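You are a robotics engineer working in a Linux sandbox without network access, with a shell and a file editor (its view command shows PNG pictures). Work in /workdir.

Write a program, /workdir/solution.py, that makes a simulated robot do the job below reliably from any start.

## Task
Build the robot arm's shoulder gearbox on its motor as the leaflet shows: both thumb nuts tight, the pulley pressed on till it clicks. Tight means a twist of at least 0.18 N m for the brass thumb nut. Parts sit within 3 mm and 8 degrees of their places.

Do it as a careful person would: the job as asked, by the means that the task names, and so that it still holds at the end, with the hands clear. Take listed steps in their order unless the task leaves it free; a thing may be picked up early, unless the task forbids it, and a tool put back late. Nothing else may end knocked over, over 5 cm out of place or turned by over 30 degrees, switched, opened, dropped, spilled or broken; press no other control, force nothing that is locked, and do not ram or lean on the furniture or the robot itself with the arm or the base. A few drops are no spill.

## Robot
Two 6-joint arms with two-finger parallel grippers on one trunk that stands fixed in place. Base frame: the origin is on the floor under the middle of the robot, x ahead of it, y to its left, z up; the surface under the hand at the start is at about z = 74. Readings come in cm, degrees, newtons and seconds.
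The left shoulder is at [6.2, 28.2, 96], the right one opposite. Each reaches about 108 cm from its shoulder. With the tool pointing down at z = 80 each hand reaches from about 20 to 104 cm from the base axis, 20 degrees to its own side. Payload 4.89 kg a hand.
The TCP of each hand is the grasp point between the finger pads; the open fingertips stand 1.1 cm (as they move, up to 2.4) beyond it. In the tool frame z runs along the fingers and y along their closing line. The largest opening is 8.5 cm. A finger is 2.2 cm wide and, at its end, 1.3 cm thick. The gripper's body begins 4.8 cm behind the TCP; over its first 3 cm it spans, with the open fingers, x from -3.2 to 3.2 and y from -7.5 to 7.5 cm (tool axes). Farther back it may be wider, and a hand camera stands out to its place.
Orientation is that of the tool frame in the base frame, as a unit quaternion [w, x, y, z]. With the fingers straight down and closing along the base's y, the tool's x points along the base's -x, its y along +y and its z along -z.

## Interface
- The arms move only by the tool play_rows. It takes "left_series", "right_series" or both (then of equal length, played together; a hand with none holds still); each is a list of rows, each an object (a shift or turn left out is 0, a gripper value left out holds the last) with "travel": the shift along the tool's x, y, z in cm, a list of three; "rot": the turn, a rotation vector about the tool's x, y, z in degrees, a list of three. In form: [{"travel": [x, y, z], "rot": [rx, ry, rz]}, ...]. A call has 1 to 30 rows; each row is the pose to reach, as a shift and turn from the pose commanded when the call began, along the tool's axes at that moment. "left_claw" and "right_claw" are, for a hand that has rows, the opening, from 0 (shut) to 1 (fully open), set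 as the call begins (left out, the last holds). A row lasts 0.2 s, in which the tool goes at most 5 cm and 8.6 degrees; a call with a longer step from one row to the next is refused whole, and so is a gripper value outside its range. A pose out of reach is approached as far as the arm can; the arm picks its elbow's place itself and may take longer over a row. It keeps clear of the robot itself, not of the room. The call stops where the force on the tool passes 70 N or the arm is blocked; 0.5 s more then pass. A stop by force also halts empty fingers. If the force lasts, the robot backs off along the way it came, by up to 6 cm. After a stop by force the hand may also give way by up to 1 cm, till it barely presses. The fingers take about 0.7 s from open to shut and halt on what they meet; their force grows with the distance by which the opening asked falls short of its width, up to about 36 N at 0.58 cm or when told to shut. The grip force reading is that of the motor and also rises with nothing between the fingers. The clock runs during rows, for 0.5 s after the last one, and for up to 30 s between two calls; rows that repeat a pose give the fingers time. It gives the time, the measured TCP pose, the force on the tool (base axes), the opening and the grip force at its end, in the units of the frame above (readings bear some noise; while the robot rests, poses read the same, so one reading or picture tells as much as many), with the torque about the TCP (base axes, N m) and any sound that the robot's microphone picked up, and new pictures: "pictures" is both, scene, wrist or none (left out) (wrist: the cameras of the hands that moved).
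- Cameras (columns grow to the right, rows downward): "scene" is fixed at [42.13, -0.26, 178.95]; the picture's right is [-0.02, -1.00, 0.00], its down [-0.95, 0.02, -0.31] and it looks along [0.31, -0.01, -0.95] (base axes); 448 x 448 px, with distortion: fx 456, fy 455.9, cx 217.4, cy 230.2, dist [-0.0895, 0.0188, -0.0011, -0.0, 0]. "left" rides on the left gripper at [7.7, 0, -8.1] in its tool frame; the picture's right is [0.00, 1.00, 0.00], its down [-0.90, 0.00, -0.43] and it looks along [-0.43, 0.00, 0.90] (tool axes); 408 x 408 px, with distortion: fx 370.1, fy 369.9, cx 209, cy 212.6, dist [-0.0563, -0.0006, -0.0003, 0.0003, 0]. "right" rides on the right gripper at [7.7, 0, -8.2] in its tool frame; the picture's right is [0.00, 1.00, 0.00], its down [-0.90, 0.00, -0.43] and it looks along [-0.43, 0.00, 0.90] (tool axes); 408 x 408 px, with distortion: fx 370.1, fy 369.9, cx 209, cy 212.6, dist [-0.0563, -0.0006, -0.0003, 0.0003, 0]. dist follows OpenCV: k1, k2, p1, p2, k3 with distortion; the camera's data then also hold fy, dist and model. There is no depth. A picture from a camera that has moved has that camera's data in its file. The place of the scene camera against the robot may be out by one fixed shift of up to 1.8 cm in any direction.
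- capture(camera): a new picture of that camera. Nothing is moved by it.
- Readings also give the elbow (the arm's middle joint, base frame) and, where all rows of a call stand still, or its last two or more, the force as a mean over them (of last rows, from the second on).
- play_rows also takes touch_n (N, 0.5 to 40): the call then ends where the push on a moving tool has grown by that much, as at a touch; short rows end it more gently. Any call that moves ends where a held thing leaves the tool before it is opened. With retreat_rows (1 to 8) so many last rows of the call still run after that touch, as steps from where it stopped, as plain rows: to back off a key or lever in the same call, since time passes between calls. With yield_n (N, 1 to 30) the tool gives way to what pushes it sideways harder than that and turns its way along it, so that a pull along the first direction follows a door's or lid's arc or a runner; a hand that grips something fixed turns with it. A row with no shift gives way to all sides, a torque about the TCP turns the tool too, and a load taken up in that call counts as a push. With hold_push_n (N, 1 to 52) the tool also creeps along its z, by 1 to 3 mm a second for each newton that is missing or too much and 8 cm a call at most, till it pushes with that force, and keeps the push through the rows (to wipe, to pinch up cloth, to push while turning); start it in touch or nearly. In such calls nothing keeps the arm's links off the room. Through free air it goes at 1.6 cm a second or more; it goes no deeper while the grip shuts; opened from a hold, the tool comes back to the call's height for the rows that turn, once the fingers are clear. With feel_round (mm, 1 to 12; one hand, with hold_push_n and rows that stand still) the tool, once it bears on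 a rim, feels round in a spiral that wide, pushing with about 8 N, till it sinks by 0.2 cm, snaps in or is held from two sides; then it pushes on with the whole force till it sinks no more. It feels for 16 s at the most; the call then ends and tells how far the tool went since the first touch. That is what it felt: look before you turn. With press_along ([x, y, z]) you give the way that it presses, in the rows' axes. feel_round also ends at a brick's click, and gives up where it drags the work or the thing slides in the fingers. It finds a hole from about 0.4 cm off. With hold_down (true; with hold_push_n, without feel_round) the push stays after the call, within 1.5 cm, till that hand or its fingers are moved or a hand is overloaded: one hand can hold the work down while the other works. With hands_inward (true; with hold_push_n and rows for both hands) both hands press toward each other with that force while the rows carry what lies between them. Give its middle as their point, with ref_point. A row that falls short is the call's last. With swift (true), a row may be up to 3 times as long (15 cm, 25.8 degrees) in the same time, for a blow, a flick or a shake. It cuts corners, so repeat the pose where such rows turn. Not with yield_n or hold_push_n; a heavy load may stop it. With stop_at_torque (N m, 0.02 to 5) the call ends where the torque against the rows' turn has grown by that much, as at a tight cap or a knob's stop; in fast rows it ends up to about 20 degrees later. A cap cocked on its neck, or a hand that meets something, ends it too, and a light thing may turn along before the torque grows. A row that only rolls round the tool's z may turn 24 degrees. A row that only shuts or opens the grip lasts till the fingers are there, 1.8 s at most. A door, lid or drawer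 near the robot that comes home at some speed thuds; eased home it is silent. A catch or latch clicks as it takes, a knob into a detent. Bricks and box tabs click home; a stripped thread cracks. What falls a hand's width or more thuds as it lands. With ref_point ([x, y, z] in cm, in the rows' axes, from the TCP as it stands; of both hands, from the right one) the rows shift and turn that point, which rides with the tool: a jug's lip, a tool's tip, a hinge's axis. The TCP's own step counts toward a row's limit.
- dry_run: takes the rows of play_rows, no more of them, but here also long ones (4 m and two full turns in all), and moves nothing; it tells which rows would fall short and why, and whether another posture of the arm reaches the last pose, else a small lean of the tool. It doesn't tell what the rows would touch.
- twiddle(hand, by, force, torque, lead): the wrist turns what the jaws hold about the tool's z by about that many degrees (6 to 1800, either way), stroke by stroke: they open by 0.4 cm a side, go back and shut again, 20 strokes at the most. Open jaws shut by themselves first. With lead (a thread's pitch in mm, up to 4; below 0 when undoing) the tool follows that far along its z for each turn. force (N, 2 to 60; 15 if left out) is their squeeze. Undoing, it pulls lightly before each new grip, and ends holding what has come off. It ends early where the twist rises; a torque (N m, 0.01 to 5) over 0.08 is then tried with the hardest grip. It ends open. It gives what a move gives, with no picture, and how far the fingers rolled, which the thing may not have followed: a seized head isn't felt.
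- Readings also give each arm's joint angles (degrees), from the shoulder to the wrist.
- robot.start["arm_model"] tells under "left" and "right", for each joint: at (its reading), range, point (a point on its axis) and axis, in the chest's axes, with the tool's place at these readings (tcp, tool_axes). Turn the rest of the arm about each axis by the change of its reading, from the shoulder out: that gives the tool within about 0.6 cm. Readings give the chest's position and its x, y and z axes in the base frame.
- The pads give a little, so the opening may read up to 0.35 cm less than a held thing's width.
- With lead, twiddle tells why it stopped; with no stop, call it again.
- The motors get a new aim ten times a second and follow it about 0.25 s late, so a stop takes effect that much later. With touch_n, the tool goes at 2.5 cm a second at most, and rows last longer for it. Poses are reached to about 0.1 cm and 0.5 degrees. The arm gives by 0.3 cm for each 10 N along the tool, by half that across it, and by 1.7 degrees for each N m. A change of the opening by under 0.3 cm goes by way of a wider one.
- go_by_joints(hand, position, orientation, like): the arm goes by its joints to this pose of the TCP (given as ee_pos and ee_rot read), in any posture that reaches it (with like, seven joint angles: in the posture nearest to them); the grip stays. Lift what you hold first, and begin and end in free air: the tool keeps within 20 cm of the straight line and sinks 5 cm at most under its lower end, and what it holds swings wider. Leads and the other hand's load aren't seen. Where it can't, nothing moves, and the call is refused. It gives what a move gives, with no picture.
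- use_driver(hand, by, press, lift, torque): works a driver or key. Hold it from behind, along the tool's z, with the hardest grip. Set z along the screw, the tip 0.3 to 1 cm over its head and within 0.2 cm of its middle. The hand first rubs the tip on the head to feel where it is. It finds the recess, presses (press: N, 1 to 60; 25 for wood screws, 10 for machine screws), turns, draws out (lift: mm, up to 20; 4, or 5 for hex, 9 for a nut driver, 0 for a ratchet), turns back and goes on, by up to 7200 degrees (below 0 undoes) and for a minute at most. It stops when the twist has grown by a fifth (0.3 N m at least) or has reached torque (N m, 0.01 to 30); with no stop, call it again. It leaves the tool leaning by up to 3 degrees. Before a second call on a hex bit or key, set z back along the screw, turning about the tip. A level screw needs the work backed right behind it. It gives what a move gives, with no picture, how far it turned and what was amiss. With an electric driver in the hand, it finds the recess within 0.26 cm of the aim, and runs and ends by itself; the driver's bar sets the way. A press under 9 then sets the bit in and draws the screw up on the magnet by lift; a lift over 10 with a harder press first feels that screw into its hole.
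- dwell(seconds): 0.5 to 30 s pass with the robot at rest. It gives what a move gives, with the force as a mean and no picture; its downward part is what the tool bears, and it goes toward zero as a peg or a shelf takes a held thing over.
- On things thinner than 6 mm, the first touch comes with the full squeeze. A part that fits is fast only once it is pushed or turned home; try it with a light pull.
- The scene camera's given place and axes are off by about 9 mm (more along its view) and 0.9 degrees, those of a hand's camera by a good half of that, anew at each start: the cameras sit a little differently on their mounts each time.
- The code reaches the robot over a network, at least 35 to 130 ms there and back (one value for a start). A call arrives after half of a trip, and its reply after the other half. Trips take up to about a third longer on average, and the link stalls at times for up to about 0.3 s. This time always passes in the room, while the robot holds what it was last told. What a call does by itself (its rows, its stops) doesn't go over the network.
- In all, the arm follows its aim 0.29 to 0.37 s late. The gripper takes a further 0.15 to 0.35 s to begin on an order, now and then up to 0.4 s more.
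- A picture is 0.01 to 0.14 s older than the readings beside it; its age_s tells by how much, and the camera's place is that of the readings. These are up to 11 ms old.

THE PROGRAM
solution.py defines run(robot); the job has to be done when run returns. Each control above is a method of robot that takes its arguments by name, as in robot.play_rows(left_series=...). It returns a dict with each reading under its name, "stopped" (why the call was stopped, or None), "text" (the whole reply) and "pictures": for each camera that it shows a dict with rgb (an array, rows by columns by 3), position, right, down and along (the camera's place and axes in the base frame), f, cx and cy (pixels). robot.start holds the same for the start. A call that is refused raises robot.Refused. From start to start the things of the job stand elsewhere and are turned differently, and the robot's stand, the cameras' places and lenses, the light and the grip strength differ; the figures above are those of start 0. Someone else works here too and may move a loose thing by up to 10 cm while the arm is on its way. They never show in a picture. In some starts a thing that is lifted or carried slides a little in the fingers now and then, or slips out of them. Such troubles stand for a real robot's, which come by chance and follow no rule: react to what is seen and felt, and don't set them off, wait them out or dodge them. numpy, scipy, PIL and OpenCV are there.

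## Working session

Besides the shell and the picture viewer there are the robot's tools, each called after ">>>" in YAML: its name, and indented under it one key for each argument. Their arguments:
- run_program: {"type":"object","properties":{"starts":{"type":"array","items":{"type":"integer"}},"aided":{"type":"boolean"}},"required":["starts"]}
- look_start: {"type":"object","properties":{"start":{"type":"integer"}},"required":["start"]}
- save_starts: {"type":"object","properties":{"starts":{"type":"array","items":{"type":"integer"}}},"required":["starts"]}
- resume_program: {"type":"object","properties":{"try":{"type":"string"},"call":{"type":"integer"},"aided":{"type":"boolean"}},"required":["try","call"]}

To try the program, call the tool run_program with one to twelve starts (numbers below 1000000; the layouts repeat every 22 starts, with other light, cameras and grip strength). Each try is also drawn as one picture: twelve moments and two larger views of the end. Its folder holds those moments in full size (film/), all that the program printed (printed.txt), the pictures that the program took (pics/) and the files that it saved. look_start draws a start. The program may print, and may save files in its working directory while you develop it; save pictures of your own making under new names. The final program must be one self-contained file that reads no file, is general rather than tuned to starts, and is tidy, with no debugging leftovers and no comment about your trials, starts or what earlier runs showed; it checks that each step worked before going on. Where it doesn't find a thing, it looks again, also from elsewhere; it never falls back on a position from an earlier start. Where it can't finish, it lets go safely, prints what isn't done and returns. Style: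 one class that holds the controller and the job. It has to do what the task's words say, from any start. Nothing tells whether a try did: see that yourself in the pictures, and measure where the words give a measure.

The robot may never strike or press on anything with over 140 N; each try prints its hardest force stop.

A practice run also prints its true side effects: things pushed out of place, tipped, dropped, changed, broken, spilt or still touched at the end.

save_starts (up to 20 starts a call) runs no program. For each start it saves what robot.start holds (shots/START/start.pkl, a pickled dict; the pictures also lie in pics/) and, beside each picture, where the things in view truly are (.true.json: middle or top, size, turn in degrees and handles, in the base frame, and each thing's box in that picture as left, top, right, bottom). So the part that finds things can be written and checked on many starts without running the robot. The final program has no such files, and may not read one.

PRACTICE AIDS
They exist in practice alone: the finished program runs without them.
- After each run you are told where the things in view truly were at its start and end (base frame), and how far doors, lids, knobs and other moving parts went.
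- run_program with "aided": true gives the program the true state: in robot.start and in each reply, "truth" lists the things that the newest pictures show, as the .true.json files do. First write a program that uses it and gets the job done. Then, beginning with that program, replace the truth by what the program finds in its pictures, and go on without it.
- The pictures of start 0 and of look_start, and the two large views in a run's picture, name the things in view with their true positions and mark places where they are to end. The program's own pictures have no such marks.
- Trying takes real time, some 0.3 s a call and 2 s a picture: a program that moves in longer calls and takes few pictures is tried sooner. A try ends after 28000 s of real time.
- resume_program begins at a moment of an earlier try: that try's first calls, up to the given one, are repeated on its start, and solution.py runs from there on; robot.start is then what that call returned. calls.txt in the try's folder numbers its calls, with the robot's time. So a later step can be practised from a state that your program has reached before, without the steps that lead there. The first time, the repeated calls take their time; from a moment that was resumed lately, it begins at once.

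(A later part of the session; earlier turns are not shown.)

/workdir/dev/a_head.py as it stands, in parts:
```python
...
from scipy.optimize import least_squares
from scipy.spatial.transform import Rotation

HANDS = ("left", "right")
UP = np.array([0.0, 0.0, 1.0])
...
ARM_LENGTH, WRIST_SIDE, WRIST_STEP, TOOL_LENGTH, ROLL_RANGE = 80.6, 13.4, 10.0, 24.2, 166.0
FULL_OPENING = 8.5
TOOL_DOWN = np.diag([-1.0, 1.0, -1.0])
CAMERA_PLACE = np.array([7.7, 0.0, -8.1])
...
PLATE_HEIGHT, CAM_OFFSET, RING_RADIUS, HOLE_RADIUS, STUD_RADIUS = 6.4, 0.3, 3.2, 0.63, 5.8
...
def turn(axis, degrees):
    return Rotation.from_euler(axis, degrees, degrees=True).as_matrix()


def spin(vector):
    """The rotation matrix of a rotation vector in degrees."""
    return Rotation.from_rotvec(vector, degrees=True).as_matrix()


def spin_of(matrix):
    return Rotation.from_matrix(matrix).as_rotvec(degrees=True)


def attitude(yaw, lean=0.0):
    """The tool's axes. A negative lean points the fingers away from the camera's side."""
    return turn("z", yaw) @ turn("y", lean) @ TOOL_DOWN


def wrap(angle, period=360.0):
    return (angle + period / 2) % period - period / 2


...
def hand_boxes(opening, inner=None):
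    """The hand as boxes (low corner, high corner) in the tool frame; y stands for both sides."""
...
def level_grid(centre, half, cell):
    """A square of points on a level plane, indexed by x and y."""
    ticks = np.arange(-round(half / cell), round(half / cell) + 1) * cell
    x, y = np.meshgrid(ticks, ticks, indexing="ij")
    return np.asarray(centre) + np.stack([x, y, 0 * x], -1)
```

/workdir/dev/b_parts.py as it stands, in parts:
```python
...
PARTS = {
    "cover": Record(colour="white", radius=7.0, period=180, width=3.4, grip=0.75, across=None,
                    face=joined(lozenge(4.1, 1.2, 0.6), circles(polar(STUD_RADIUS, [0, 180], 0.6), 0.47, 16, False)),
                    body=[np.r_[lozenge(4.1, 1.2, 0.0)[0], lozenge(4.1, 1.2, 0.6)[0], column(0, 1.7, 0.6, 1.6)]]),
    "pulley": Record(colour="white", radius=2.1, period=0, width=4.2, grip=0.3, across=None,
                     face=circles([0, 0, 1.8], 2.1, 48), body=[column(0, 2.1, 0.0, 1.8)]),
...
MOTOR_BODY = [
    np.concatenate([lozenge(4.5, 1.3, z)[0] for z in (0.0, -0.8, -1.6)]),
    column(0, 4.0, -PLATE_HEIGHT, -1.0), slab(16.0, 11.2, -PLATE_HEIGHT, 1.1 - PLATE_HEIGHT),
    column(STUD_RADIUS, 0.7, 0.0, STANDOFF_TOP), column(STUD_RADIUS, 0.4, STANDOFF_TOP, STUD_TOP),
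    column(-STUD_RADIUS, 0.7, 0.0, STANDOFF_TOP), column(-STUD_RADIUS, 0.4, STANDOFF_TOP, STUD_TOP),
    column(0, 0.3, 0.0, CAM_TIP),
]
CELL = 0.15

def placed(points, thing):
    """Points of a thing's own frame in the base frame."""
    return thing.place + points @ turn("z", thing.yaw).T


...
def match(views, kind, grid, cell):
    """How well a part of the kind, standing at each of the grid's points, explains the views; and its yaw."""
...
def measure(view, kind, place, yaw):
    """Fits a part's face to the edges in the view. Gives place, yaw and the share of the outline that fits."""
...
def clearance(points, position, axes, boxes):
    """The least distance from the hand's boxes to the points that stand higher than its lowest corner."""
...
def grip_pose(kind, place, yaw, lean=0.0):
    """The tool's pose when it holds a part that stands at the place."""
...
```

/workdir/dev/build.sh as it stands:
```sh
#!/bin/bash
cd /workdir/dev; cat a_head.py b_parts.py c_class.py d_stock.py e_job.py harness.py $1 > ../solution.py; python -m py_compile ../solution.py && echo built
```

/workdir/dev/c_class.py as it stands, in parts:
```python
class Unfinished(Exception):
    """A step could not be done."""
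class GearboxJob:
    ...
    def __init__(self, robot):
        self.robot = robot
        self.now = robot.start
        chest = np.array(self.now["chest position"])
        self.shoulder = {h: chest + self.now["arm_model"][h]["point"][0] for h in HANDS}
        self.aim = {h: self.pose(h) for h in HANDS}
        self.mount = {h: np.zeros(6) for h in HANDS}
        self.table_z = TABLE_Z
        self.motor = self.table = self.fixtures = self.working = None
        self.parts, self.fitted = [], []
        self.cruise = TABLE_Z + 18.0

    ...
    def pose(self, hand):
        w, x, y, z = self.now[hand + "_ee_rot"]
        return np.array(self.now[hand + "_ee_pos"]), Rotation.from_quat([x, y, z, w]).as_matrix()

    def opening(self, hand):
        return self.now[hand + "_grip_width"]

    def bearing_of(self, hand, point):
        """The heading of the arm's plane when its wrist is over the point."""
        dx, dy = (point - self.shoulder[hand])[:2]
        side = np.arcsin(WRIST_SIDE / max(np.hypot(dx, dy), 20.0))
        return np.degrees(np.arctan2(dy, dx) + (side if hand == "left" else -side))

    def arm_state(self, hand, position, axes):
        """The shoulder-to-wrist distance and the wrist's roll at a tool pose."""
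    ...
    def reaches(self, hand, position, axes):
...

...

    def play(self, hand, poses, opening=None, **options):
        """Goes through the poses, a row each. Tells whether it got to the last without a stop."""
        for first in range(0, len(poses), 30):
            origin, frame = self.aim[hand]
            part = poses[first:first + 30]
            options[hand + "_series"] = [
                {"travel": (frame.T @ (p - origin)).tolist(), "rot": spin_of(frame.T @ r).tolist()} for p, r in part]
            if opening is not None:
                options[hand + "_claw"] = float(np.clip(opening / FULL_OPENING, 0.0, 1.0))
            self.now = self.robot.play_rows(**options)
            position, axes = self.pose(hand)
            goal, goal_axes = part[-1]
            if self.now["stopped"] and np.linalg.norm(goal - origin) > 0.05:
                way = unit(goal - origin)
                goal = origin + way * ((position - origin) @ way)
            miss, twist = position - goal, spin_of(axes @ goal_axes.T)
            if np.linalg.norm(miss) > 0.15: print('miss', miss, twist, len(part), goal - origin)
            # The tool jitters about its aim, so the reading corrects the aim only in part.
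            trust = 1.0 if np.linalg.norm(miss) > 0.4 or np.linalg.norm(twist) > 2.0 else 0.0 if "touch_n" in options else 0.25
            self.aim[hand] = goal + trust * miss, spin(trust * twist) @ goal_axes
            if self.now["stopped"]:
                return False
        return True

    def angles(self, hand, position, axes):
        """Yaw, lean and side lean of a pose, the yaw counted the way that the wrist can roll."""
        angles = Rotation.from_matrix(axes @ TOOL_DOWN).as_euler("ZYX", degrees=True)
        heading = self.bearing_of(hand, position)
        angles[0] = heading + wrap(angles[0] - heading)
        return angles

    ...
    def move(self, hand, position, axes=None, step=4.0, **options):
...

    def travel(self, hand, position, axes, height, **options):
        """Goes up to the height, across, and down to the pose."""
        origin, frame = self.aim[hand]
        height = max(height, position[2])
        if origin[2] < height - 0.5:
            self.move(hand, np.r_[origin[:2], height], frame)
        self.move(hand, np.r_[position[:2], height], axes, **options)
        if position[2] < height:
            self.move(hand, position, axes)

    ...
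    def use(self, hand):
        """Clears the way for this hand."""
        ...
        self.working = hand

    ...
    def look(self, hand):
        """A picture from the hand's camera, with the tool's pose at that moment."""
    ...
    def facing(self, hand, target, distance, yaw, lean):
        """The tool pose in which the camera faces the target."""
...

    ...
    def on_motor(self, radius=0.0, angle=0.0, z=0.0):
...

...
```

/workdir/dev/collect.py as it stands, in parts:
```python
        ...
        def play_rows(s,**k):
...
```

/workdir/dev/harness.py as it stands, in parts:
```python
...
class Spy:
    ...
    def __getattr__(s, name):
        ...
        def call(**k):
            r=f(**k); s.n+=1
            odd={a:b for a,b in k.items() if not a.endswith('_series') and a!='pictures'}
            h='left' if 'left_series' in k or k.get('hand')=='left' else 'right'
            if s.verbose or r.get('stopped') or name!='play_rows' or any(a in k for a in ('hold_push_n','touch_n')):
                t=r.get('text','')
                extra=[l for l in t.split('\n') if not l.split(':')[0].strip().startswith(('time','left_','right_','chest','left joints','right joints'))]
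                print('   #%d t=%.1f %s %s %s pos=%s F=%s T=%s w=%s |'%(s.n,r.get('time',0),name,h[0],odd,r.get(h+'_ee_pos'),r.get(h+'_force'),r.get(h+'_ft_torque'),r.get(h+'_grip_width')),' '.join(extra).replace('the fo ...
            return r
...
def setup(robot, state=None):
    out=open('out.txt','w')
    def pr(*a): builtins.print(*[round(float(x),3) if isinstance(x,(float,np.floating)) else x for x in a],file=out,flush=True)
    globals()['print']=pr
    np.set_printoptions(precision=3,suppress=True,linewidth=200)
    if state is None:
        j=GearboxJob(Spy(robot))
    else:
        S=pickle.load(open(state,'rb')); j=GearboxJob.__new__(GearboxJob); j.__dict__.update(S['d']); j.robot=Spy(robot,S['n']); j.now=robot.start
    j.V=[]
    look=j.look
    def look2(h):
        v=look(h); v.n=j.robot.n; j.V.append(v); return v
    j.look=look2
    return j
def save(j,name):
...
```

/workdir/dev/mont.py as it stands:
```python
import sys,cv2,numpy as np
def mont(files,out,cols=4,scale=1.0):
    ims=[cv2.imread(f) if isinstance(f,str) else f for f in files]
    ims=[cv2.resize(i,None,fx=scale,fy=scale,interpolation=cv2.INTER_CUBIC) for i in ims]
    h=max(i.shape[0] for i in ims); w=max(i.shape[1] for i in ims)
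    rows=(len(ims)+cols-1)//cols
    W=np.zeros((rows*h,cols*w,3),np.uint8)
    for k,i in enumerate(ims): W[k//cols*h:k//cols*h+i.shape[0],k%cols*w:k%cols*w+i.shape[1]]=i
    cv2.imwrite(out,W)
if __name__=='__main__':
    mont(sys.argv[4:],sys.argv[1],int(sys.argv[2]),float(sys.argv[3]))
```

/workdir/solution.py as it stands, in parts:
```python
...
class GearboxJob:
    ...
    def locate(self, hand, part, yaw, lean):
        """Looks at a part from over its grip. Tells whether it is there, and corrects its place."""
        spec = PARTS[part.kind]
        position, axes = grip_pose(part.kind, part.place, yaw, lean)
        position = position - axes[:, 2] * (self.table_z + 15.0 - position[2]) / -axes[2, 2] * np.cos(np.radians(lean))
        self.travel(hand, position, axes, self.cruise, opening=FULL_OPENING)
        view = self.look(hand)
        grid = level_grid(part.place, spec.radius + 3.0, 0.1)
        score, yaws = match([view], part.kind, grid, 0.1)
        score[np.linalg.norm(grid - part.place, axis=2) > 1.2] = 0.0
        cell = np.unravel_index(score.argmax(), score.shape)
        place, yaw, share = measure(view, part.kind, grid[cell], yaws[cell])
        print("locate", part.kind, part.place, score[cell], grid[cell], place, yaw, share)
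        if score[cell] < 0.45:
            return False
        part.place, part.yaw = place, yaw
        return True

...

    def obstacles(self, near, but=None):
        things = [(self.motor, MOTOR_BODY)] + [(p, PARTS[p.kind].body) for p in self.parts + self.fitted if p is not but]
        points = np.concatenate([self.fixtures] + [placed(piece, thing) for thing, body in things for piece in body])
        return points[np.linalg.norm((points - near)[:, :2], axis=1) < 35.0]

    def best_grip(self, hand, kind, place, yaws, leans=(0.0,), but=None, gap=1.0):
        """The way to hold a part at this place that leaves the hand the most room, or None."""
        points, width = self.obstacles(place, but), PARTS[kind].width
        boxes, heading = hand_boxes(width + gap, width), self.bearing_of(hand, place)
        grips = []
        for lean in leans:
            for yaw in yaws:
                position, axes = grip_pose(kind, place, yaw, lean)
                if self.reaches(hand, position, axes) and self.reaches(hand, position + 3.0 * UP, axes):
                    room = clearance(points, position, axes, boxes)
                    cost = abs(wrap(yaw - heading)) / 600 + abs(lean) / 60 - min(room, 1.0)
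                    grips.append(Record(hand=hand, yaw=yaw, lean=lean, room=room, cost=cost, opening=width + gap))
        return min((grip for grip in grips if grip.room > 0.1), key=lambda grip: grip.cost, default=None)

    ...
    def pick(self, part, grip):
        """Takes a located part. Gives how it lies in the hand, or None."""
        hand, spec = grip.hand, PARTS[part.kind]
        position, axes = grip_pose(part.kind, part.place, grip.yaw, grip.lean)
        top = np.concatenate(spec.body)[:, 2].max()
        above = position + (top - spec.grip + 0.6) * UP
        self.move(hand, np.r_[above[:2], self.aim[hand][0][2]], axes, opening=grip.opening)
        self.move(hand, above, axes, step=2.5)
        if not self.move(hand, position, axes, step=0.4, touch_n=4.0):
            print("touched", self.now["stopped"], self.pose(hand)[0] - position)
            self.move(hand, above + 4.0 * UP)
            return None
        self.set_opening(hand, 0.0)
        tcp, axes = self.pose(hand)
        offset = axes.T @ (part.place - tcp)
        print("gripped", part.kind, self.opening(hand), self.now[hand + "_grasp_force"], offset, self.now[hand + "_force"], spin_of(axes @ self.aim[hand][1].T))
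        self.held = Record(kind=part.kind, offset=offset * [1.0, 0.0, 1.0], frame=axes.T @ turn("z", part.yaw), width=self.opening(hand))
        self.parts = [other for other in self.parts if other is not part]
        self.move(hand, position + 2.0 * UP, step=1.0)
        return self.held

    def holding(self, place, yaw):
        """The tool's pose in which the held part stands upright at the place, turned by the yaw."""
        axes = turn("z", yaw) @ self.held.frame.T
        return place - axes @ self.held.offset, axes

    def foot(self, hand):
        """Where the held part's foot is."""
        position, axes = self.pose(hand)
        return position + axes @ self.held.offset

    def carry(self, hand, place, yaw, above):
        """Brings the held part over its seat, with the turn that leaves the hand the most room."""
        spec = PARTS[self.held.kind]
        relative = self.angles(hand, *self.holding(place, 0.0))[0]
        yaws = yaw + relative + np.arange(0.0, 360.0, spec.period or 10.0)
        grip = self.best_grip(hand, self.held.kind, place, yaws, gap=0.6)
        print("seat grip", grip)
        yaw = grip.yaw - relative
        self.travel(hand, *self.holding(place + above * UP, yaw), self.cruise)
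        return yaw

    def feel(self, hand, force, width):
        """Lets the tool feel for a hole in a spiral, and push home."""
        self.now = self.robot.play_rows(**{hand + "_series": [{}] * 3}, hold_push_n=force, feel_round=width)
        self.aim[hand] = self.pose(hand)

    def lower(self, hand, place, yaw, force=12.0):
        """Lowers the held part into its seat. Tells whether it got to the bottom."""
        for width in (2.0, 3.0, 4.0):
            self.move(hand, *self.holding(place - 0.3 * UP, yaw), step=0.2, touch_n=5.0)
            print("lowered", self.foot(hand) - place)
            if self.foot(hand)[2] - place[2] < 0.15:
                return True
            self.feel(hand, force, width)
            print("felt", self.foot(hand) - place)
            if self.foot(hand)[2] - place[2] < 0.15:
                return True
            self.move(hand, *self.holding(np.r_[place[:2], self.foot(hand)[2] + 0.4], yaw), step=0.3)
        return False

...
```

```bash
cd /workdir/dev; python - <<'E'
s=open('c_class.py').read()
i=s.index('    def play('); j=s.index('    def angles(')
s=s[:i]+'''    def force(self, hand):
        return np.array(self.now[hand + "_force"])

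    def unloaded(self, hand):
        """The pose that the tool would take if nothing pushed on it."""
        position, axes = self.pose(hand)
        give = axes @ (self.force(hand) @ axes * COMPLIANCE)
        return position - give, spin(-1.7 * np.array(self.now[hand + "_ft_torque"])) @ axes

    def play(self, hand, poses, opening=None, **options):
        """Goes through the poses, a row each. Tells whether it got to the last without a stop."""
        for first in range(0, len(poses), 30):
            origin, frame = self.aim[hand]
            part = poses[first:first + 30]
            options[hand + "_series"] = [
                {"travel": (frame.T @ (p - origin)).tolist(), "rot": spin_of(frame.T @ r).tolist()} for p, r in part]
            if opening is not None:
                options[hand + "_claw"] = float(np.clip(opening / FULL_OPENING, 0.0, 1.0))
            self.now = self.robot.play_rows(**options)
            position, axes = self.unloaded(hand)
            goal, length = part[-1][0], np.linalg.norm(part[-1][0] - origin)
            if self.now["stopped"] and length > 0.05:
                goal = origin + (goal - origin) * ((position - origin) @ (goal - origin)) / length ** 2
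            # The commanded pose drifts with the length of a call, and the tool jitters about it.
            self.doubt[hand] += (0.04 * length) ** 2 + (np.linalg.norm(position - goal) > 0.3)
            trust = self.doubt[hand] / (self.doubt[hand] + JITTER ** 2)
            self.doubt[hand] *= 1.0 - trust
            self.aim[hand] = goal + trust * (position - goal), axes
            if self.now["stopped"]:
                return False
        return True

    def call(self, control, hand, **arguments):
        """Runs a control that finds its own way, and takes up the pose in which it ends."""
        self.now = control(**arguments)
        self.aim[hand], self.doubt[hand] = self.unloaded(hand), 1.0

'''+s[j:]
s=s.replace('''    def travel(''','''    def creep(self, hand, position, axes=None, touch=5.0, **options):
        """Goes to the pose in short calls, which are exact. Tells whether it got there untouched."""
        start = self.aim[hand][0]
        count = max(1, int(np.ceil(np.linalg.norm(position - start) / 0.55)))
        for left in range(count - 1, -1, -1):
            goal = position + UP * (start - position)[2] * left / count
            if not self.move(hand, goal, axes, step=0.2, touch_n=touch, **options) or self.force(hand)[2] > touch:
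                return False
        return True

    def travel(''')
s=s.replace('''        self.mount = {h: np.zeros(6)''','''        self.doubt = {h: 1.0 for h in HANDS}
        self.mount = {h: np.zeros(6)''')
open('c_class.py','w').write(s)
s=open('a_head.py').read()
s=s.replace("FULL_OPENING = 8.5\n","FULL_OPENING, JITTER, COMPLIANCE = 8.5, 0.055, np.array([0.015, 0.015, 0.03])\n")
open('a_head.py','w').write(s)
s=open('harness.py').read()
s=s.replace("    j.V=[]\n","    j.V=[]\n    if not hasattr(j,'doubt'): j.doubt={h:1.0 for h in HANDS}\n")
s=s.replace("any(a in k for a in ('hold_push_n','touch_n'))","'hold_push_n' in k or 'click' in r.get('text','') or 'thud' in r.get('text','')")
open('harness.py','w').write(s)
E
cat > e_job.py <<'E'

    def locate(self, part, grip):
        """Looks at a part from over its grip. Tells whether it is there, and corrects its place."""
        spec = PARTS[part.kind]
        position, axes = grip_pose(part.kind, part.place, grip.yaw, grip.lean)
        position = position - axes[:, 2] * (self.cruise - 4.0 - position[2])
        self.travel(grip.hand, position, axes, self.cruise, opening=FULL_OPENING)
        view = self.look(grip.hand)
        grid = level_grid(part.place, spec.radius + 3.0, 0.1)
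        score, yaws = match([view], part.kind, grid, 0.1)
        score[np.linalg.norm(grid - part.place, axis=2) > 1.2] = 0.0
        cell = np.unravel_index(score.argmax(), score.shape)
        place, yaw, share = measure(view, part.kind, grid[cell], yaws[cell])
        print("locate", part.kind, part.place, score[cell], grid[cell], place, yaw, share)
        if score[cell] < 0.45:
            return False
        part.place, part.yaw = place, yaw
        return True

    # -------------------------------------------------------------- handling

    def obstacles(self, near, but=None):
        things = [(self.motor, MOTOR_BODY)] + [(p, PARTS[p.kind].body) for p in self.parts + self.fitted if p is not but]
        points = np.concatenate([self.fixtures] + [placed(piece, thing) for thing, body in things for piece in body])
        return points[np.linalg.norm((points - near)[:, :2], axis=1) < 35.0]

    def best_grip(self, hand, kind, place, yaws, leans=(0.0,), but=None, gap=1.0):
        """The way to hold a part at this place that leaves the hand the most room, or None."""
        points, width = self.obstacles(place, but), PARTS[kind].width
        boxes, heading = hand_boxes(width + gap, width), self.bearing_of(hand, place)
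        grips = []
        for lean in leans:
            for yaw in yaws:
                position, axes = grip_pose(kind, place, yaw, lean)
                if self.reaches(hand, position, axes) and self.reaches(hand, position + 3.0 * UP, axes):
                    room = clearance(points, position, axes, boxes)
                    cost = abs(wrap(yaw - heading)) / 600 + abs(lean) / 60 - min(room, 1.0)
                    grips.append(Record(hand=hand, yaw=yaw, lean=lean, room=room, cost=cost, opening=width + gap))
        return min((grip for grip in grips if grip.room > 0.1), key=lambda grip: grip.cost, default=None)

    def grip_for(self, hand, part, leans=(0.0,)):
        spec = PARTS[part.kind]
        yaws = np.arange(0.0, 360.0, 10.0)
        if spec.across is not None:
            yaws = part.yaw + spec.across - 90.0 + np.arange(0.0, 360.0, spec.period)
        return self.best_grip(hand, part.kind, part.place, yaws, leans, part)

    def set_opening(self, hand, opening):
        self.play(hand, [self.aim[hand]], opening=opening)

    def pick(self, part, grip):
        """Takes a located part. Tells whether the fingers closed on it."""
        hand, spec = grip.hand, PARTS[part.kind]
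        position, axes = grip_pose(part.kind, part.place, grip.yaw, grip.lean)
        top = np.concatenate(spec.body)[:, 2].max()
        above = position + (top - spec.grip + 0.8) * UP
        self.move(hand, np.r_[above[:2], self.aim[hand][0][2]], axes, opening=grip.opening)
        self.move(hand, above, axes, step=2.5)
        if not (self.move(hand, position + 0.4 * UP, axes, step=0.5, touch_n=4.0) and self.creep(hand, position, axes)):
            print("touched", self.now["stopped"], self.pose(hand)[0] - position)
            self.move(hand, above + 4.0 * UP)
            return False
        self.set_opening(hand, 0.0)
        tcp, axes = self.pose(hand)
        offset = axes.T @ (part.place - tcp)
        print("gripped", part.kind, self.opening(hand), self.now[hand + "_grasp_force"], offset, self.now[hand + "_force"])
        self.held = Record(kind=part.kind, hand=hand, lean=grip.lean, width=self.opening(hand),
                           offset=offset * [1.0, 0.0, 1.0], frame=axes.T @ turn("z", part.yaw))
        self.parts = [other for other in self.parts if other is not part]
        self.move(hand, position + 2.0 * UP, step=1.0)
        return True

    def holding(self, place, yaw):
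        """The tool's pose in which the held part stands upright at the place, turned by the yaw."""
        axes = turn("z", yaw) @ self.held.frame.T
        return place - axes @ self.held.offset, axes

    def foot(self):
        """Where the held part's foot is."""
        position, axes = self.pose(self.held.hand)
        return position + axes @ self.held.offset

    def best_turn(self, place, yaws):
        """Of these turns of the held part at the place, the one that leaves the hand the most room, or None."""
        held = self.held
        relative = self.angles(held.hand, *self.holding(place, 0.0))[0]
        grip = self.best_grip(held.hand, held.kind, place, yaws + relative, (held.lean,), gap=0.6)
        print("seat grip", grip)
        return grip and grip.yaw - relative

    def carry(self, place, yaw, above):
        """Brings the held part over its seat. Gives the turn that it then has."""
        yaw = self.best_turn(place, yaw + np.arange(0.0, 360.0, PARTS[self.held.kind].period or 10.0))
        self.travel(self.held.hand, *self.holding(place + (above + 0.5) * UP, yaw), self.cruise)
        self.creep(self.held.hand, *self.holding(place + above * UP, yaw))
        return yaw

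    def feel(self, force, width):
        """Lets the tool feel for a hole in a spiral, and push home."""
        hand = self.held.hand
        self.call(self.robot.play_rows, hand, **{hand + "_series": [{}] * 3}, hold_push_n=force, feel_round=width)

    def lower(self, place, yaw, force=12.0):
        """Lowers the held part into its seat. Tells whether it got to the bottom."""
        hand = self.held.hand
        for width in (2.0, 3.0, 4.0):
            self.creep(hand, *self.holding(place - 0.3 * UP, yaw))
            print("lowered", self.foot() - place, self.force(hand))
            if self.foot()[2] - place[2] < 0.15:
                return True
            self.feel(force, width)
            print("felt", self.foot() - place)
            if self.foot()[2] - place[2] < 0.15:
                return True
            self.move(hand, *self.holding(np.r_[place[:2], self.foot()[2] + 0.4], yaw), step=0.3)
        return False

    def release(self, rise=2.0):
        hand = self.held.hand
        self.set_opening(hand, PARTS[self.held.kind].width + 0.6)
        self.held = None
        self.move(hand, self.aim[hand][0] + rise * UP, step=0.8)

    def put_aside(self, hands):
        """Sets the held part down on a free spot from which one of the hands can take it upright."""
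        held, spec = self.held, PARTS[self.held.kind]
        start = self.foot()
        spots = self.table.grid[::10, ::10][self.table.inside[::10, ::10] > spec.radius + 2.0]
        room = cKDTree(self.obstacles(self.motor.place, reach=99.0)[:, :2]).query(spots[:, :2])[0] - spec.radius
        cost = 0.05 * np.linalg.norm(spots - start, axis=1) - np.minimum(room, 5.0)
        for spot in spots[np.argsort(cost)][np.sort(cost) < 9.0]:
            if not any(self.reaches(h, spot + [2.0, 0.0, 8.0], attitude(self.bearing_of(h, spot))) for h in hands):
                continue
            yaw = self.best_turn(spot, np.arange(0.0, 360.0, 10.0))
            if yaw is not None:
                break
        self.travel(held.hand, *self.holding(spot + 1.0 * UP, yaw), self.cruise)
        self.creep(held.hand, *self.holding(spot - 0.5 * UP, yaw), touch=3.0)
        print("set down", spot, self.foot() - spot)
        self.parts.append(Record(kind=held.kind, place=np.r_[self.foot()[:2], self.table_z], yaw=yaw, score=1.0))
        self.release(4.0)

    def fetch(self, kind, seat):
        """Takes a part of the kind with a hand that reaches the seat upright."""
        hands = [h for h in HANDS if self.reaches(h, grip_pose(kind, seat, 0.0)[0] + 3.0 * UP, attitude(self.bearing_of(h, seat)))]
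        for attempt in range(8):
            parts = [part for part in self.parts if part.kind == kind]
            for able, leans in ((hands, (0.0,)), (HANDS, (0.0,)), (HANDS, LEANS)):
                choices = [(part, self.grip_for(hand, part, leans)) for part in parts for hand in able]
                choices = [(part, grip) for part, grip in choices if grip]
                if choices:
                    break
            part, grip = min(choices, key=lambda choice: choice[1].cost + 0.1 * (choice[1].hand != self.working))
            print("fetch", kind, hands, part.place, grip)
            self.use(grip.hand)
            if not self.locate(part, grip):
                continue
            grip = self.grip_for(grip.hand, part, (grip.lean,))
            if not self.pick(part, grip):
                continue
            if grip.hand in hands and grip.lean == 0.0:
                return
            self.put_aside(hands)
        raise Unfinished(f"no {kind} could be taken")
E
sed -i 's/def obstacles(self, near, but=None):/def obstacles(self, near, but=None, reach=35.0):/; s/axis=1) < 35.0\]/axis=1) < reach]/' e_job.py
sed -i 's/^from scipy.spatial.transform import Rotation/from scipy.spatial import cKDTree\nfrom scipy.spatial.transform import Rotation/' a_head.py
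sed -i 's/^CELL = 0.15/CELL = 0.15\nLEANS = (-10.0, -20.0, -30.0, 20.0, 30.0, 40.0, 50.0, 58.0)/' b_parts.py
cat > x5.py <<'E'
STATE='/workdir/runs/014_start0/s4.pkl'
def experiment(j):
    j.cruise=93.0
    for k in (1,2,5,6):
        seat=j.on_motor(RING_RADIUS,k*360/7,-1.0)
        j.fetch('pin',seat)
        yaw=j.carry(seat,0,2.5)
        print(j.lower(seat,yaw)); j.release(4)
        j.fitted.append(Record(kind='pin',place=seat,yaw=yaw))
    j.look(j.working); save(j,'s5')
    seat=j.on_motor(0,0,0.5)
    j.fetch('rotor',seat); j.look(j.working)
    yaw=j.carry(seat,0,2.4); j.look(j.working); save(j,'s6')
E
./build.sh x5.py
```

```text
built
```

>>> resume_program:
  try: "014_start0"
  call: 173

```text
start 0: the program ran to its end; ended at 467 s after 105 calls; force stops 0; side effects: gb rotor is still touched; picture: runs/016_start0/film.png
truly, at the start (base frame, cm): steel bearing middle [95.7, 7.8, 74.6], turned 27.0 degrees; steel bearing middle [71.4, 14.0, 74.6], turned -114.0 degrees; orange lobed disc middle [84.0, -4.2, 74.6], turned 109.0 degrees; steel ring pin middle [72.8, 19.0, 75.7], turned -64.0 degrees; steel ring pin middle [84.5, -14.3, 75.7], turned 155.0 degrees; steel ring pin middle [82.1, 24.3, 75.7], turned 122.0 degrees; steel ring pin middle [89.9, 9.6, 75.7], turned 145.0 degrees; steel ring pin middle [88.6, 23.8, 75.7], turned 51.0 degrees; steel ring pin middle [66.1, -14.5, 75.7], turned -22.0 degrees; steel ring pin middle [65.7, 11.6, 75.7], turned -71.0 degrees; teal output rotor middle [76.8, 45.8, 76.8], turned 6.0 degrees; white gearbox cover middle [97.1, 36.3, 74.8], turned 15.0 degrees; brass thumb nut middle [64.9, -20.8, 74.7], turned 109.0 degrees; brass thumb nut middle [68.7, 6.2, 74.7],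 turned -94.0 degrees; white timing pulley middle [93.4, -11.1, 74.9], turned -168.0 degrees; shoulder motor middle [81.0, 10.0, 79.3], turned -90.0 degrees
truly, at the end (base frame, cm): steel bearing middle [95.7, 7.8, 74.6], turned 27.0 degrees; orange lobed disc middle [81.0, 9.8, 81.0], turned 92.0 degrees; steel ring pin middle [72.8, 19.0, 75.7], turned -64.0 degrees; steel ring pin middle [78.5, 8.0, 81.1], turned 94.0 degrees; steel ring pin middle [79.6, 12.9, 81.1], turned 133.0 degrees; steel ring pin middle [77.9, 10.7, 81.1], turned 38.0 degrees; steel ring pin middle [81.0, 6.8, 81.1], turned -146.0 degrees; teal output rotor middle [80.9, 10.1, 86.1], turned -15.0 degrees; white gearbox cover middle [97.1, 36.3, 74.8], turned 15.0 degrees; brass thumb nut middle [64.9, -20.8, 74.7], turned 109.0 degrees; brass thumb nut middle [68.7, 6.2, 74.7], turned -94.0 degrees; white timing pulley middle [93.4, -11.1, 74.9], turned -168.0 degrees; shoulder motor middle [81.0, 10.0, 79.3], turned -90.0 degrees; leaflet middle [113.2, 6.7, 87.3], turned -88.0 degrees
```

```bash
cd /workdir; cat runs/016_start0/out.txt | sed 's/np.float64//g';  python dev/mont.py /tmp/m.png 4 1 $(ls runs/016_start0/pics/*.png | tail -n 4)
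```

```text
fetch pin ['left'] [89.854  9.593 73.994] namespace(hand='left', yaw=(350.0), lean=0.0, room=(2.8021344328055253), cost=(-0.9957399679576487), opening=2.2)
locate pin [89.854  9.593 73.994] 1.0 [89.854  9.693 73.994] [89.885  9.656 73.994] -0.0 1.0
gripped pin 1.19 35.6 [0.243 0.091 4.726] [0.3, 1.2, -0.6]
seat grip namespace(hand='left', yaw=(0.12874140667798706), lean=0.0, room=(0.8160569771587034), cost=(-0.7915389131833699), opening=1.7999999999999998)
   #192 t=317.3 play_rows l {'touch_n': 5.0} pos=[83.73, 8.06, 85.0] F=[0.3, -0.6, 0.3] T=[-0.01, 0.04, 0.02] w=1.19 | stopped in row 3 (left hand): TOUCH
lowered [-0.044 -0.004  0.881] [ 0.3 -0.6  0.3]
   #193 t=335.3 play_rows l {'hold_push_n': 12.0, 'feel_round': 2.0} pos=[83.72, 8.06, 84.04] F=[0.4, -1.8, 8.2] T=[-0.06, -0.04, 0.01] w=1.19 | the left tool went since the first touch: [-0.05, 0.02, -0.06]
felt [-0.026 -0.002 -0.08 ]
True
fetch pin ['left'] [88.654 23.843 73.994] namespace(hand='left', yaw=(0.0), lean=0.0, room=(4.279755363406636), cost=(-0.9945366007151266), opening=2.2)
locate pin [88.654 23.843 73.994] 1.0 [88.654 23.843 73.994] [88.603 23.852 73.994] -0.0 1.0
gripped pin 1.19 35.9 [-0.022 -0.009  4.876] [0.0, 0.2, 0.1]
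seat grip namespace(hand='left', yaw=(279.9986249111303), lean=0.0, room=(0.649145333571536), cost=(-0.5369314306843056), opening=1.7999999999999998)
   #211 t=360.5 play_rows l {'touch_n': 5.0} pos=[84.1, 10.58, 86.46] F=[-1.6, 0.1, 0.8] T=[-0.02, 0.05, 0.02] w=1.19 | stopped in row 3 (left hand): TOUCH
lowered [-0.087 -0.095  2.19 ] [-1.6  0.1  0.8]
   #212 t=366.2 play_rows l {'hold_push_n': 12.0, 'feel_round': 2.0} pos=[84.19, 10.76, 84.25] F=[0.0, -0.1, 1.2] T=[0.02, 0.04, 0.02] w=1.19 | the left tool went since the first touch: [0.07, 0.19, -2.19] stopped in row 3 (left hand): it sank and bears again, or is held from two sides; the commanded pose is now the measured one
felt [ 0.019  0.059 -0.02 ]
True
fetch pin ['left', 'right'] [ 66.004 -14.557  73.994] namespace(hand='left', yaw=(330.0), lean=0.0, room=(9.0), cost=(-0.993417619708566), opening=2.2)
locate pin [ 66.004 -14.557  73.994] 1.0 [ 66.104 -14.557  73.994] [ 66.055 -14.516  73.994] 0.0 1.0
gripped pin 1.2 36.4 [0.045 0.086 4.795] [-0.2, 0.7, 0.7]
seat grip namespace(hand='left', yaw=(30.093609529890713), lean=0.0, room=(0.8973080166529201), cost=(-0.8243491220366026), opening=1.7999999999999998)
   #235 t=399.1 play_rows l {'touch_n': 5.0} pos=[77.92, 10.72, 84.17] F=[-0.8, -0.9, -0.4] T=[-0.04, 0.04, -0.01] w=1.2 | stopped in row 3 (left hand): TOUCH
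lowered [ 0.051  0.005 -0.02 ] [-0.8 -0.9 -0.4]
True
fetch pin ['left', 'right'] [ 84.454 -14.407  73.994] namespace(hand='right', yaw=(10.0), lean=0.0, room=(9.0), cost=(-0.9998264705874195), opening=2.2)
locate pin [ 84.454 -14.407  73.994] 1.0 [ 84.554 -14.307  73.994] [ 84.495 -14.307  73.994] 0.0 1.0
gripped pin 1.2 36.3 [-0.022 -0.071  4.796] [0.5, 0.4, 1.1]
seat grip namespace(hand='right', yaw=(310.21249360007397), lean=0.0, room=(0.6570346952513679), cost=(-0.5309934333739951), opening=1.7999999999999998)
   #258 t=435.9 play_rows r {'touch_n': 5.0} pos=[78.46, 8.05, 84.18] F=[0.2, -0.3, 0.4] T=[0.02, -0.01, 0.01] w=1.2 | stopped in row 3 (right hand): TOUCH
lowered [-0.012  0.04  -0.01 ] [ 0.2 -0.3  0.4]
True
== saved s5 at call 261 t 439.8
fetch rotor ['left'] [76.654 45.743 73.994] namespace(hand='left', yaw=(10.0), lean=0.0, room=(9.0), cost=(-0.9934197470330443), opening=2.2)
locate rotor [76.654 45.743 73.994] 0.879 [76.754 45.843 73.994] [76.804 45.798 73.994] 0.0 0.896
gripped rotor 1.21 35.7 [-0.017 -0.036  4.916] [-0.8, 0.2, 0.4]
seat grip namespace(hand='left', yaw=(350.21247328056495), lean=0.0, room=(3.0700522748379537), cost=(-0.9935575224456333), opening=1.7999999999999998)
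== saved s6 at call 278 t 466.6
```

View /tmp/m.png

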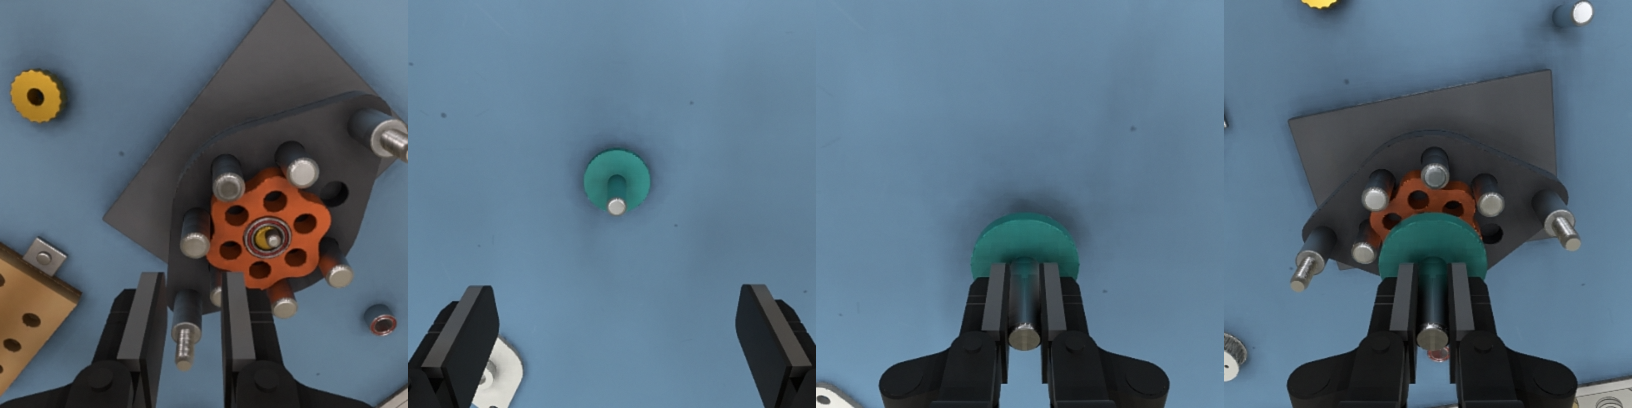

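```bash
cd /workdir; ls runs/016_start0/pics/*.png; head -3 runs/016_start0/calls.txt; sed -n '170,176p' runs/016_start0/calls.txt; tail -3 runs/014_start0/calls.txt; python dev/mont.py /tmp/m.png 4 1 $(ls runs/016_start0/pics/*.png | head -n 4)
```

```text
runs/016_start0/pics/213_left.png
runs/016_start0/pics/217_left.png
runs/016_start0/pics/241_left.png
runs/016_start0/pics/261_left.png
runs/016_start0/pics/287_right.png
runs/016_start0/pics/308_right.png
runs/016_start0/pics/313_left.png
runs/016_start0/pics/320_left.png
runs/016_start0/pics/326_left.png
1 2.3 s play_rows
2 3.4 s play_rows
3 5.4 s play_rows
170 288.5 s play_rows
171 289.8 s play_rows
172 291.4 s play_rows
173 292.3 s play_rows
174 293.7 s play_rows
175 295.7 s play_rows
176 296.7 s play_rows
171 289.4 s play_rows
172 291.0 s play_rows
173 291.9 s play_rows
```

View /tmp/m.png

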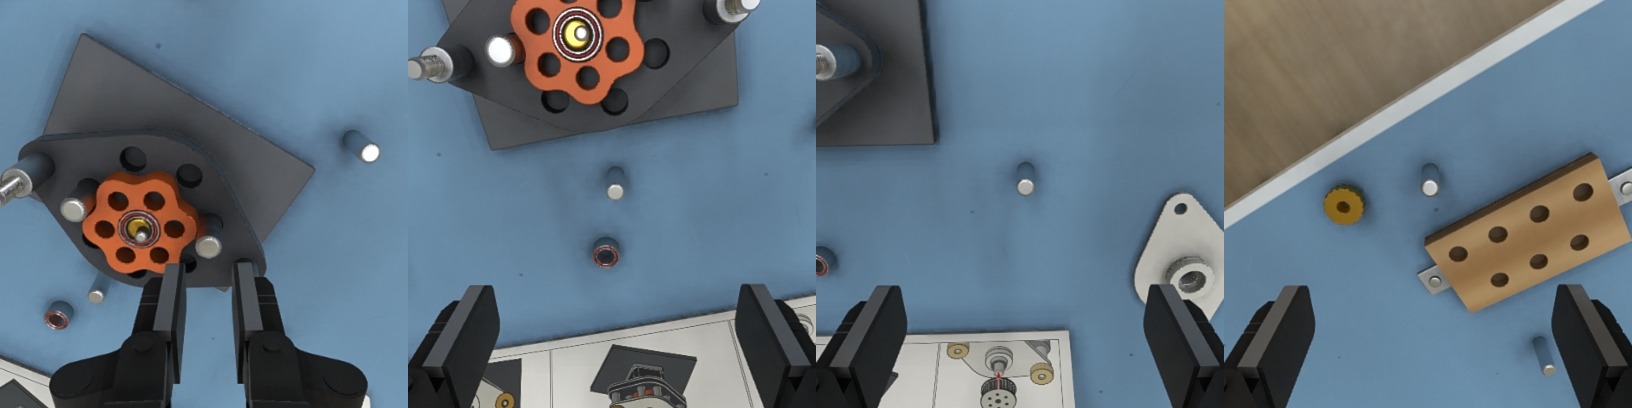

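View /workdir/runs/016_start0/film.png

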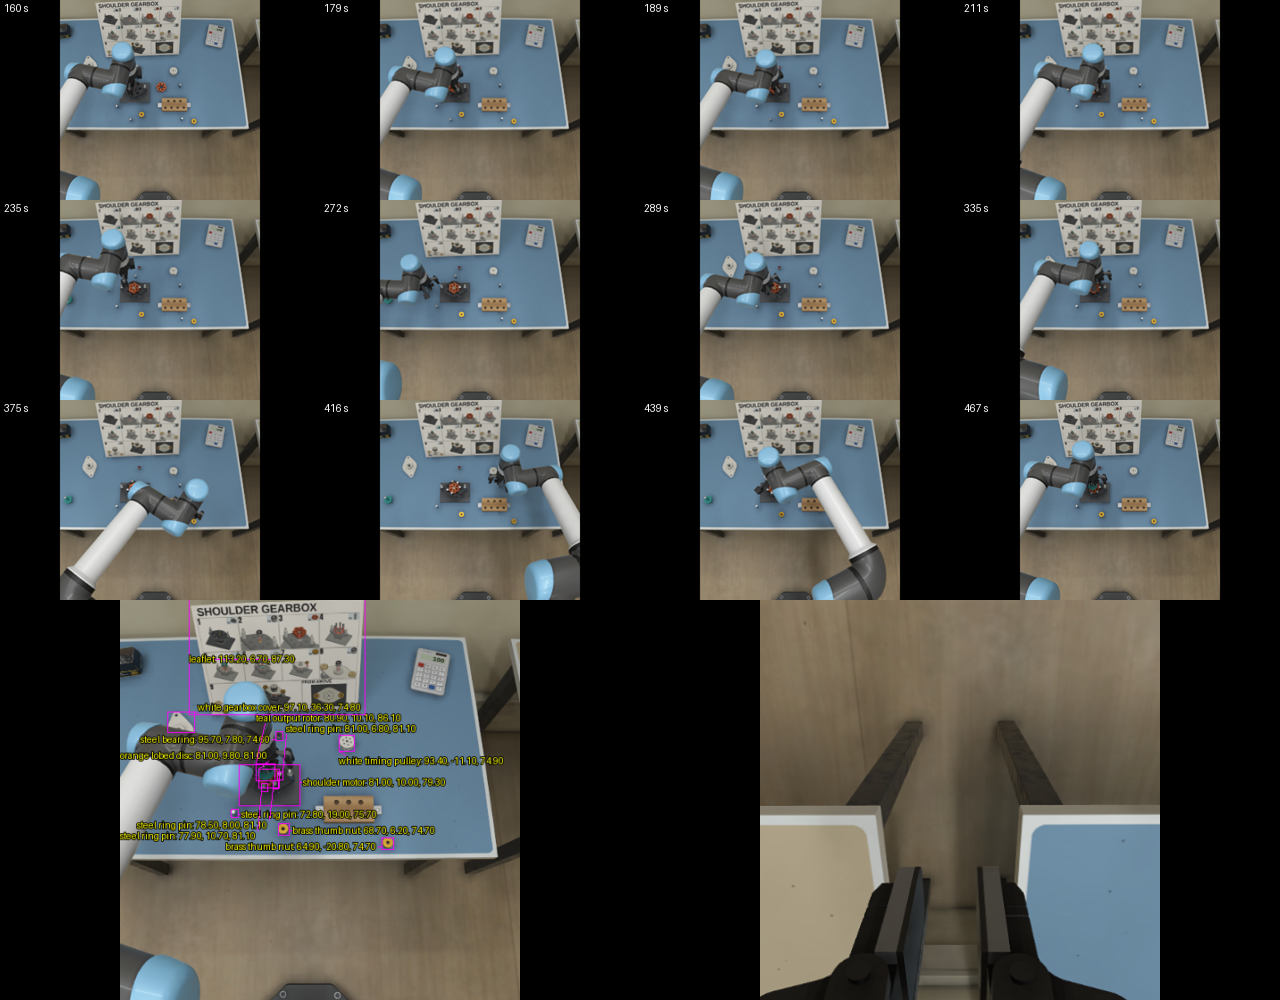

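```bash
cd /workdir/dev; python - <<'E'
s=open('harness.py').read()
s=s.replace("j.now=robot.start\n","j.now=robot.start; j.aim={h:j.pose(h) for h in HANDS}; j.doubt={h:1.0 for h in HANDS}\n")
open('harness.py','w').write(s)
E
cat > x6.py <<'E'
STATE='/workdir/runs/016_start0/s5.pkl'
def experiment(j):
    j.cruise=93.0
    j.look('right')
    seat=j.on_motor(0,0,0.5)
    j.fetch('rotor',seat); save(j,'s6')
    P=np.array([72,12,100.])
    j.travel('left',*j.holding(P,0),100)
    for lean,d in ((-65,20),(-85,18),(-105,18),(-115,17)):
        pos,ax=j.facing('right',P+0.5*UP,d,55,lean); print(pos,j.arm_state('right',pos,ax))
        j.travel('right',pos,ax,97,opening=8.5); j.look('right'); print(j.foot(),j.now['right_joint angles'])
E
./build.sh x6.py
```

```text
built
```

>>> resume_program:
  try: "016_start0"
  call: 261

```text
start 0: the program ran to its end; ended at 483 s after 24 calls; force stops 0; side effects: gb rotor is still touched; picture: runs/017_start0/film.png
truly, at the start (base frame, cm): steel bearing middle [95.7, 7.8, 74.6], turned 27.0 degrees; steel bearing middle [71.4, 14.0, 74.6], turned -114.0 degrees; orange lobed disc middle [84.0, -4.2, 74.6], turned 109.0 degrees; steel ring pin middle [72.8, 19.0, 75.7], turned -64.0 degrees; steel ring pin middle [84.5, -14.3, 75.7], turned 155.0 degrees; steel ring pin middle [82.1, 24.3, 75.7], turned 122.0 degrees; steel ring pin middle [89.9, 9.6, 75.7], turned 145.0 degrees; steel ring pin middle [88.6, 23.8, 75.7], turned 51.0 degrees; steel ring pin middle [66.1, -14.5, 75.7], turned -22.0 degrees; steel ring pin middle [65.7, 11.6, 75.7], turned -71.0 degrees; teal output rotor middle [76.8, 45.8, 76.8], turned 6.0 degrees; white gearbox cover middle [97.1, 36.3, 74.8], turned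 15.0 degrees; brass thumb nut middle [64.9, -20.8, 74.7], turned 109.0 degrees; brass thumb nut middle [68.7, 6.2, 74.7], turned -94.0 degrees; white timing pulley middle [93.4, -11.1, 74.9], turned -168.0 degrees; shoulder motor middle [81.0, 10.0, 79.3], turned -90.0 degrees
truly, at the end (base frame, cm): steel bearing middle [95.7, 7.8, 74.6], turned 27.0 degrees; steel bearing middle [81.0, 9.8, 81.0], turned 177.0 degrees; orange lobed disc middle [81.0, 9.8, 81.0], turned 91.0 degrees; steel ring pin middle [72.8, 19.0, 75.7], turned -64.0 degrees; steel ring pin middle [78.5, 8.0, 81.1], turned 95.0 degrees; steel ring pin middle [83.5, 8.0, 81.1], turned 154.0 degrees; steel ring pin middle [84.1, 10.7, 81.1], turned -28.0 degrees; steel ring pin middle [71.3, 10.2, 75.7], turned 134.0 degrees; steel ring pin middle [81.0, 6.8, 81.1], turned -146.0 degrees; teal output rotor middle [72.3, 11.8, 102.8], turned 6.0 degrees; white gearbox cover middle [97.1, 36.3, 74.8], turned 15.0 degrees; brass thumb nut middle [65.7, -20.0, 74.7], turned 108.0 degrees; brass thumb nut middle [68.7, 6.2, 74.7], turned -94.0 degrees; white timing pulley middle [93.4, -11.1, 74.9], turned -168.0 degrees; shoulder motor middle [81.0, 10.0, 79.3], turned -90.0 degrees
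```

```bash
cd /workdir; cat runs/017_start0/out.txt | sed 's/np.float64//g';  python dev/mont.py /tmp/m.png 3 1.3 $(ls runs/017_start0/pics/*.png | tail -n 6)
```

```text
fetch rotor ['left'] [76.654 45.743 73.994] namespace(hand='left', yaw=(10.0), lean=0.0, room=(9.0), cost=(-0.9934197470330443), opening=2.2)
locate rotor [76.654 45.743 73.994] 0.878 [76.754 45.843 73.994] [76.779 45.791 73.994] -0.0 0.896
gripped rotor 1.17 36.1 [-0.11  -0.137  5.064] [-0.5, -0.2, -0.4]
== saved s6 at call 273 t 459.6
[ 66.62    3.281 104.023] ((49.4157967222002), (-19.152901988418183))
[ 72.368  11.811 100.046] [15.7, 28.6, 0.0, 105.1, 192.5, 54.9, -18.7]
[ 67.357   4.333 101.014] ((51.734649735732766), (-4.186674304169145))
[ 72.378  11.821 100.046] [14.9, 45.6, 0.0, 101.5, 230.7, 50.0, -4.4]
[67.565  4.631 97.924] ((58.724172156620845), (11.950357407451298))
[ 72.368  11.801 100.046] [15.7, 61.4, 0.0, 88.6, 259.0, 52.2, 11.8]
[68.261  5.625 97.245] ((63.838687404012425), (18.001884635920046))
   #284 t=482.3 play_rows r {'right_claw': 1.0} pos=[67.9, 5.14, 97.98] F=[-0.2, -0.9, 0.1] T=[0.03, -0.01, 0.0] w=8.54 | the right forearm leant on something, up to 42 N stops so far: 1 stopped in row 2 (right hand): the arm was blocked (forearm on something outside); the commanded pose is now the measured one
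[72.398 11.821 99.996] [16.4, 64.6, 0.0, 83.7, 262.7, 53.8, 14.8]
```

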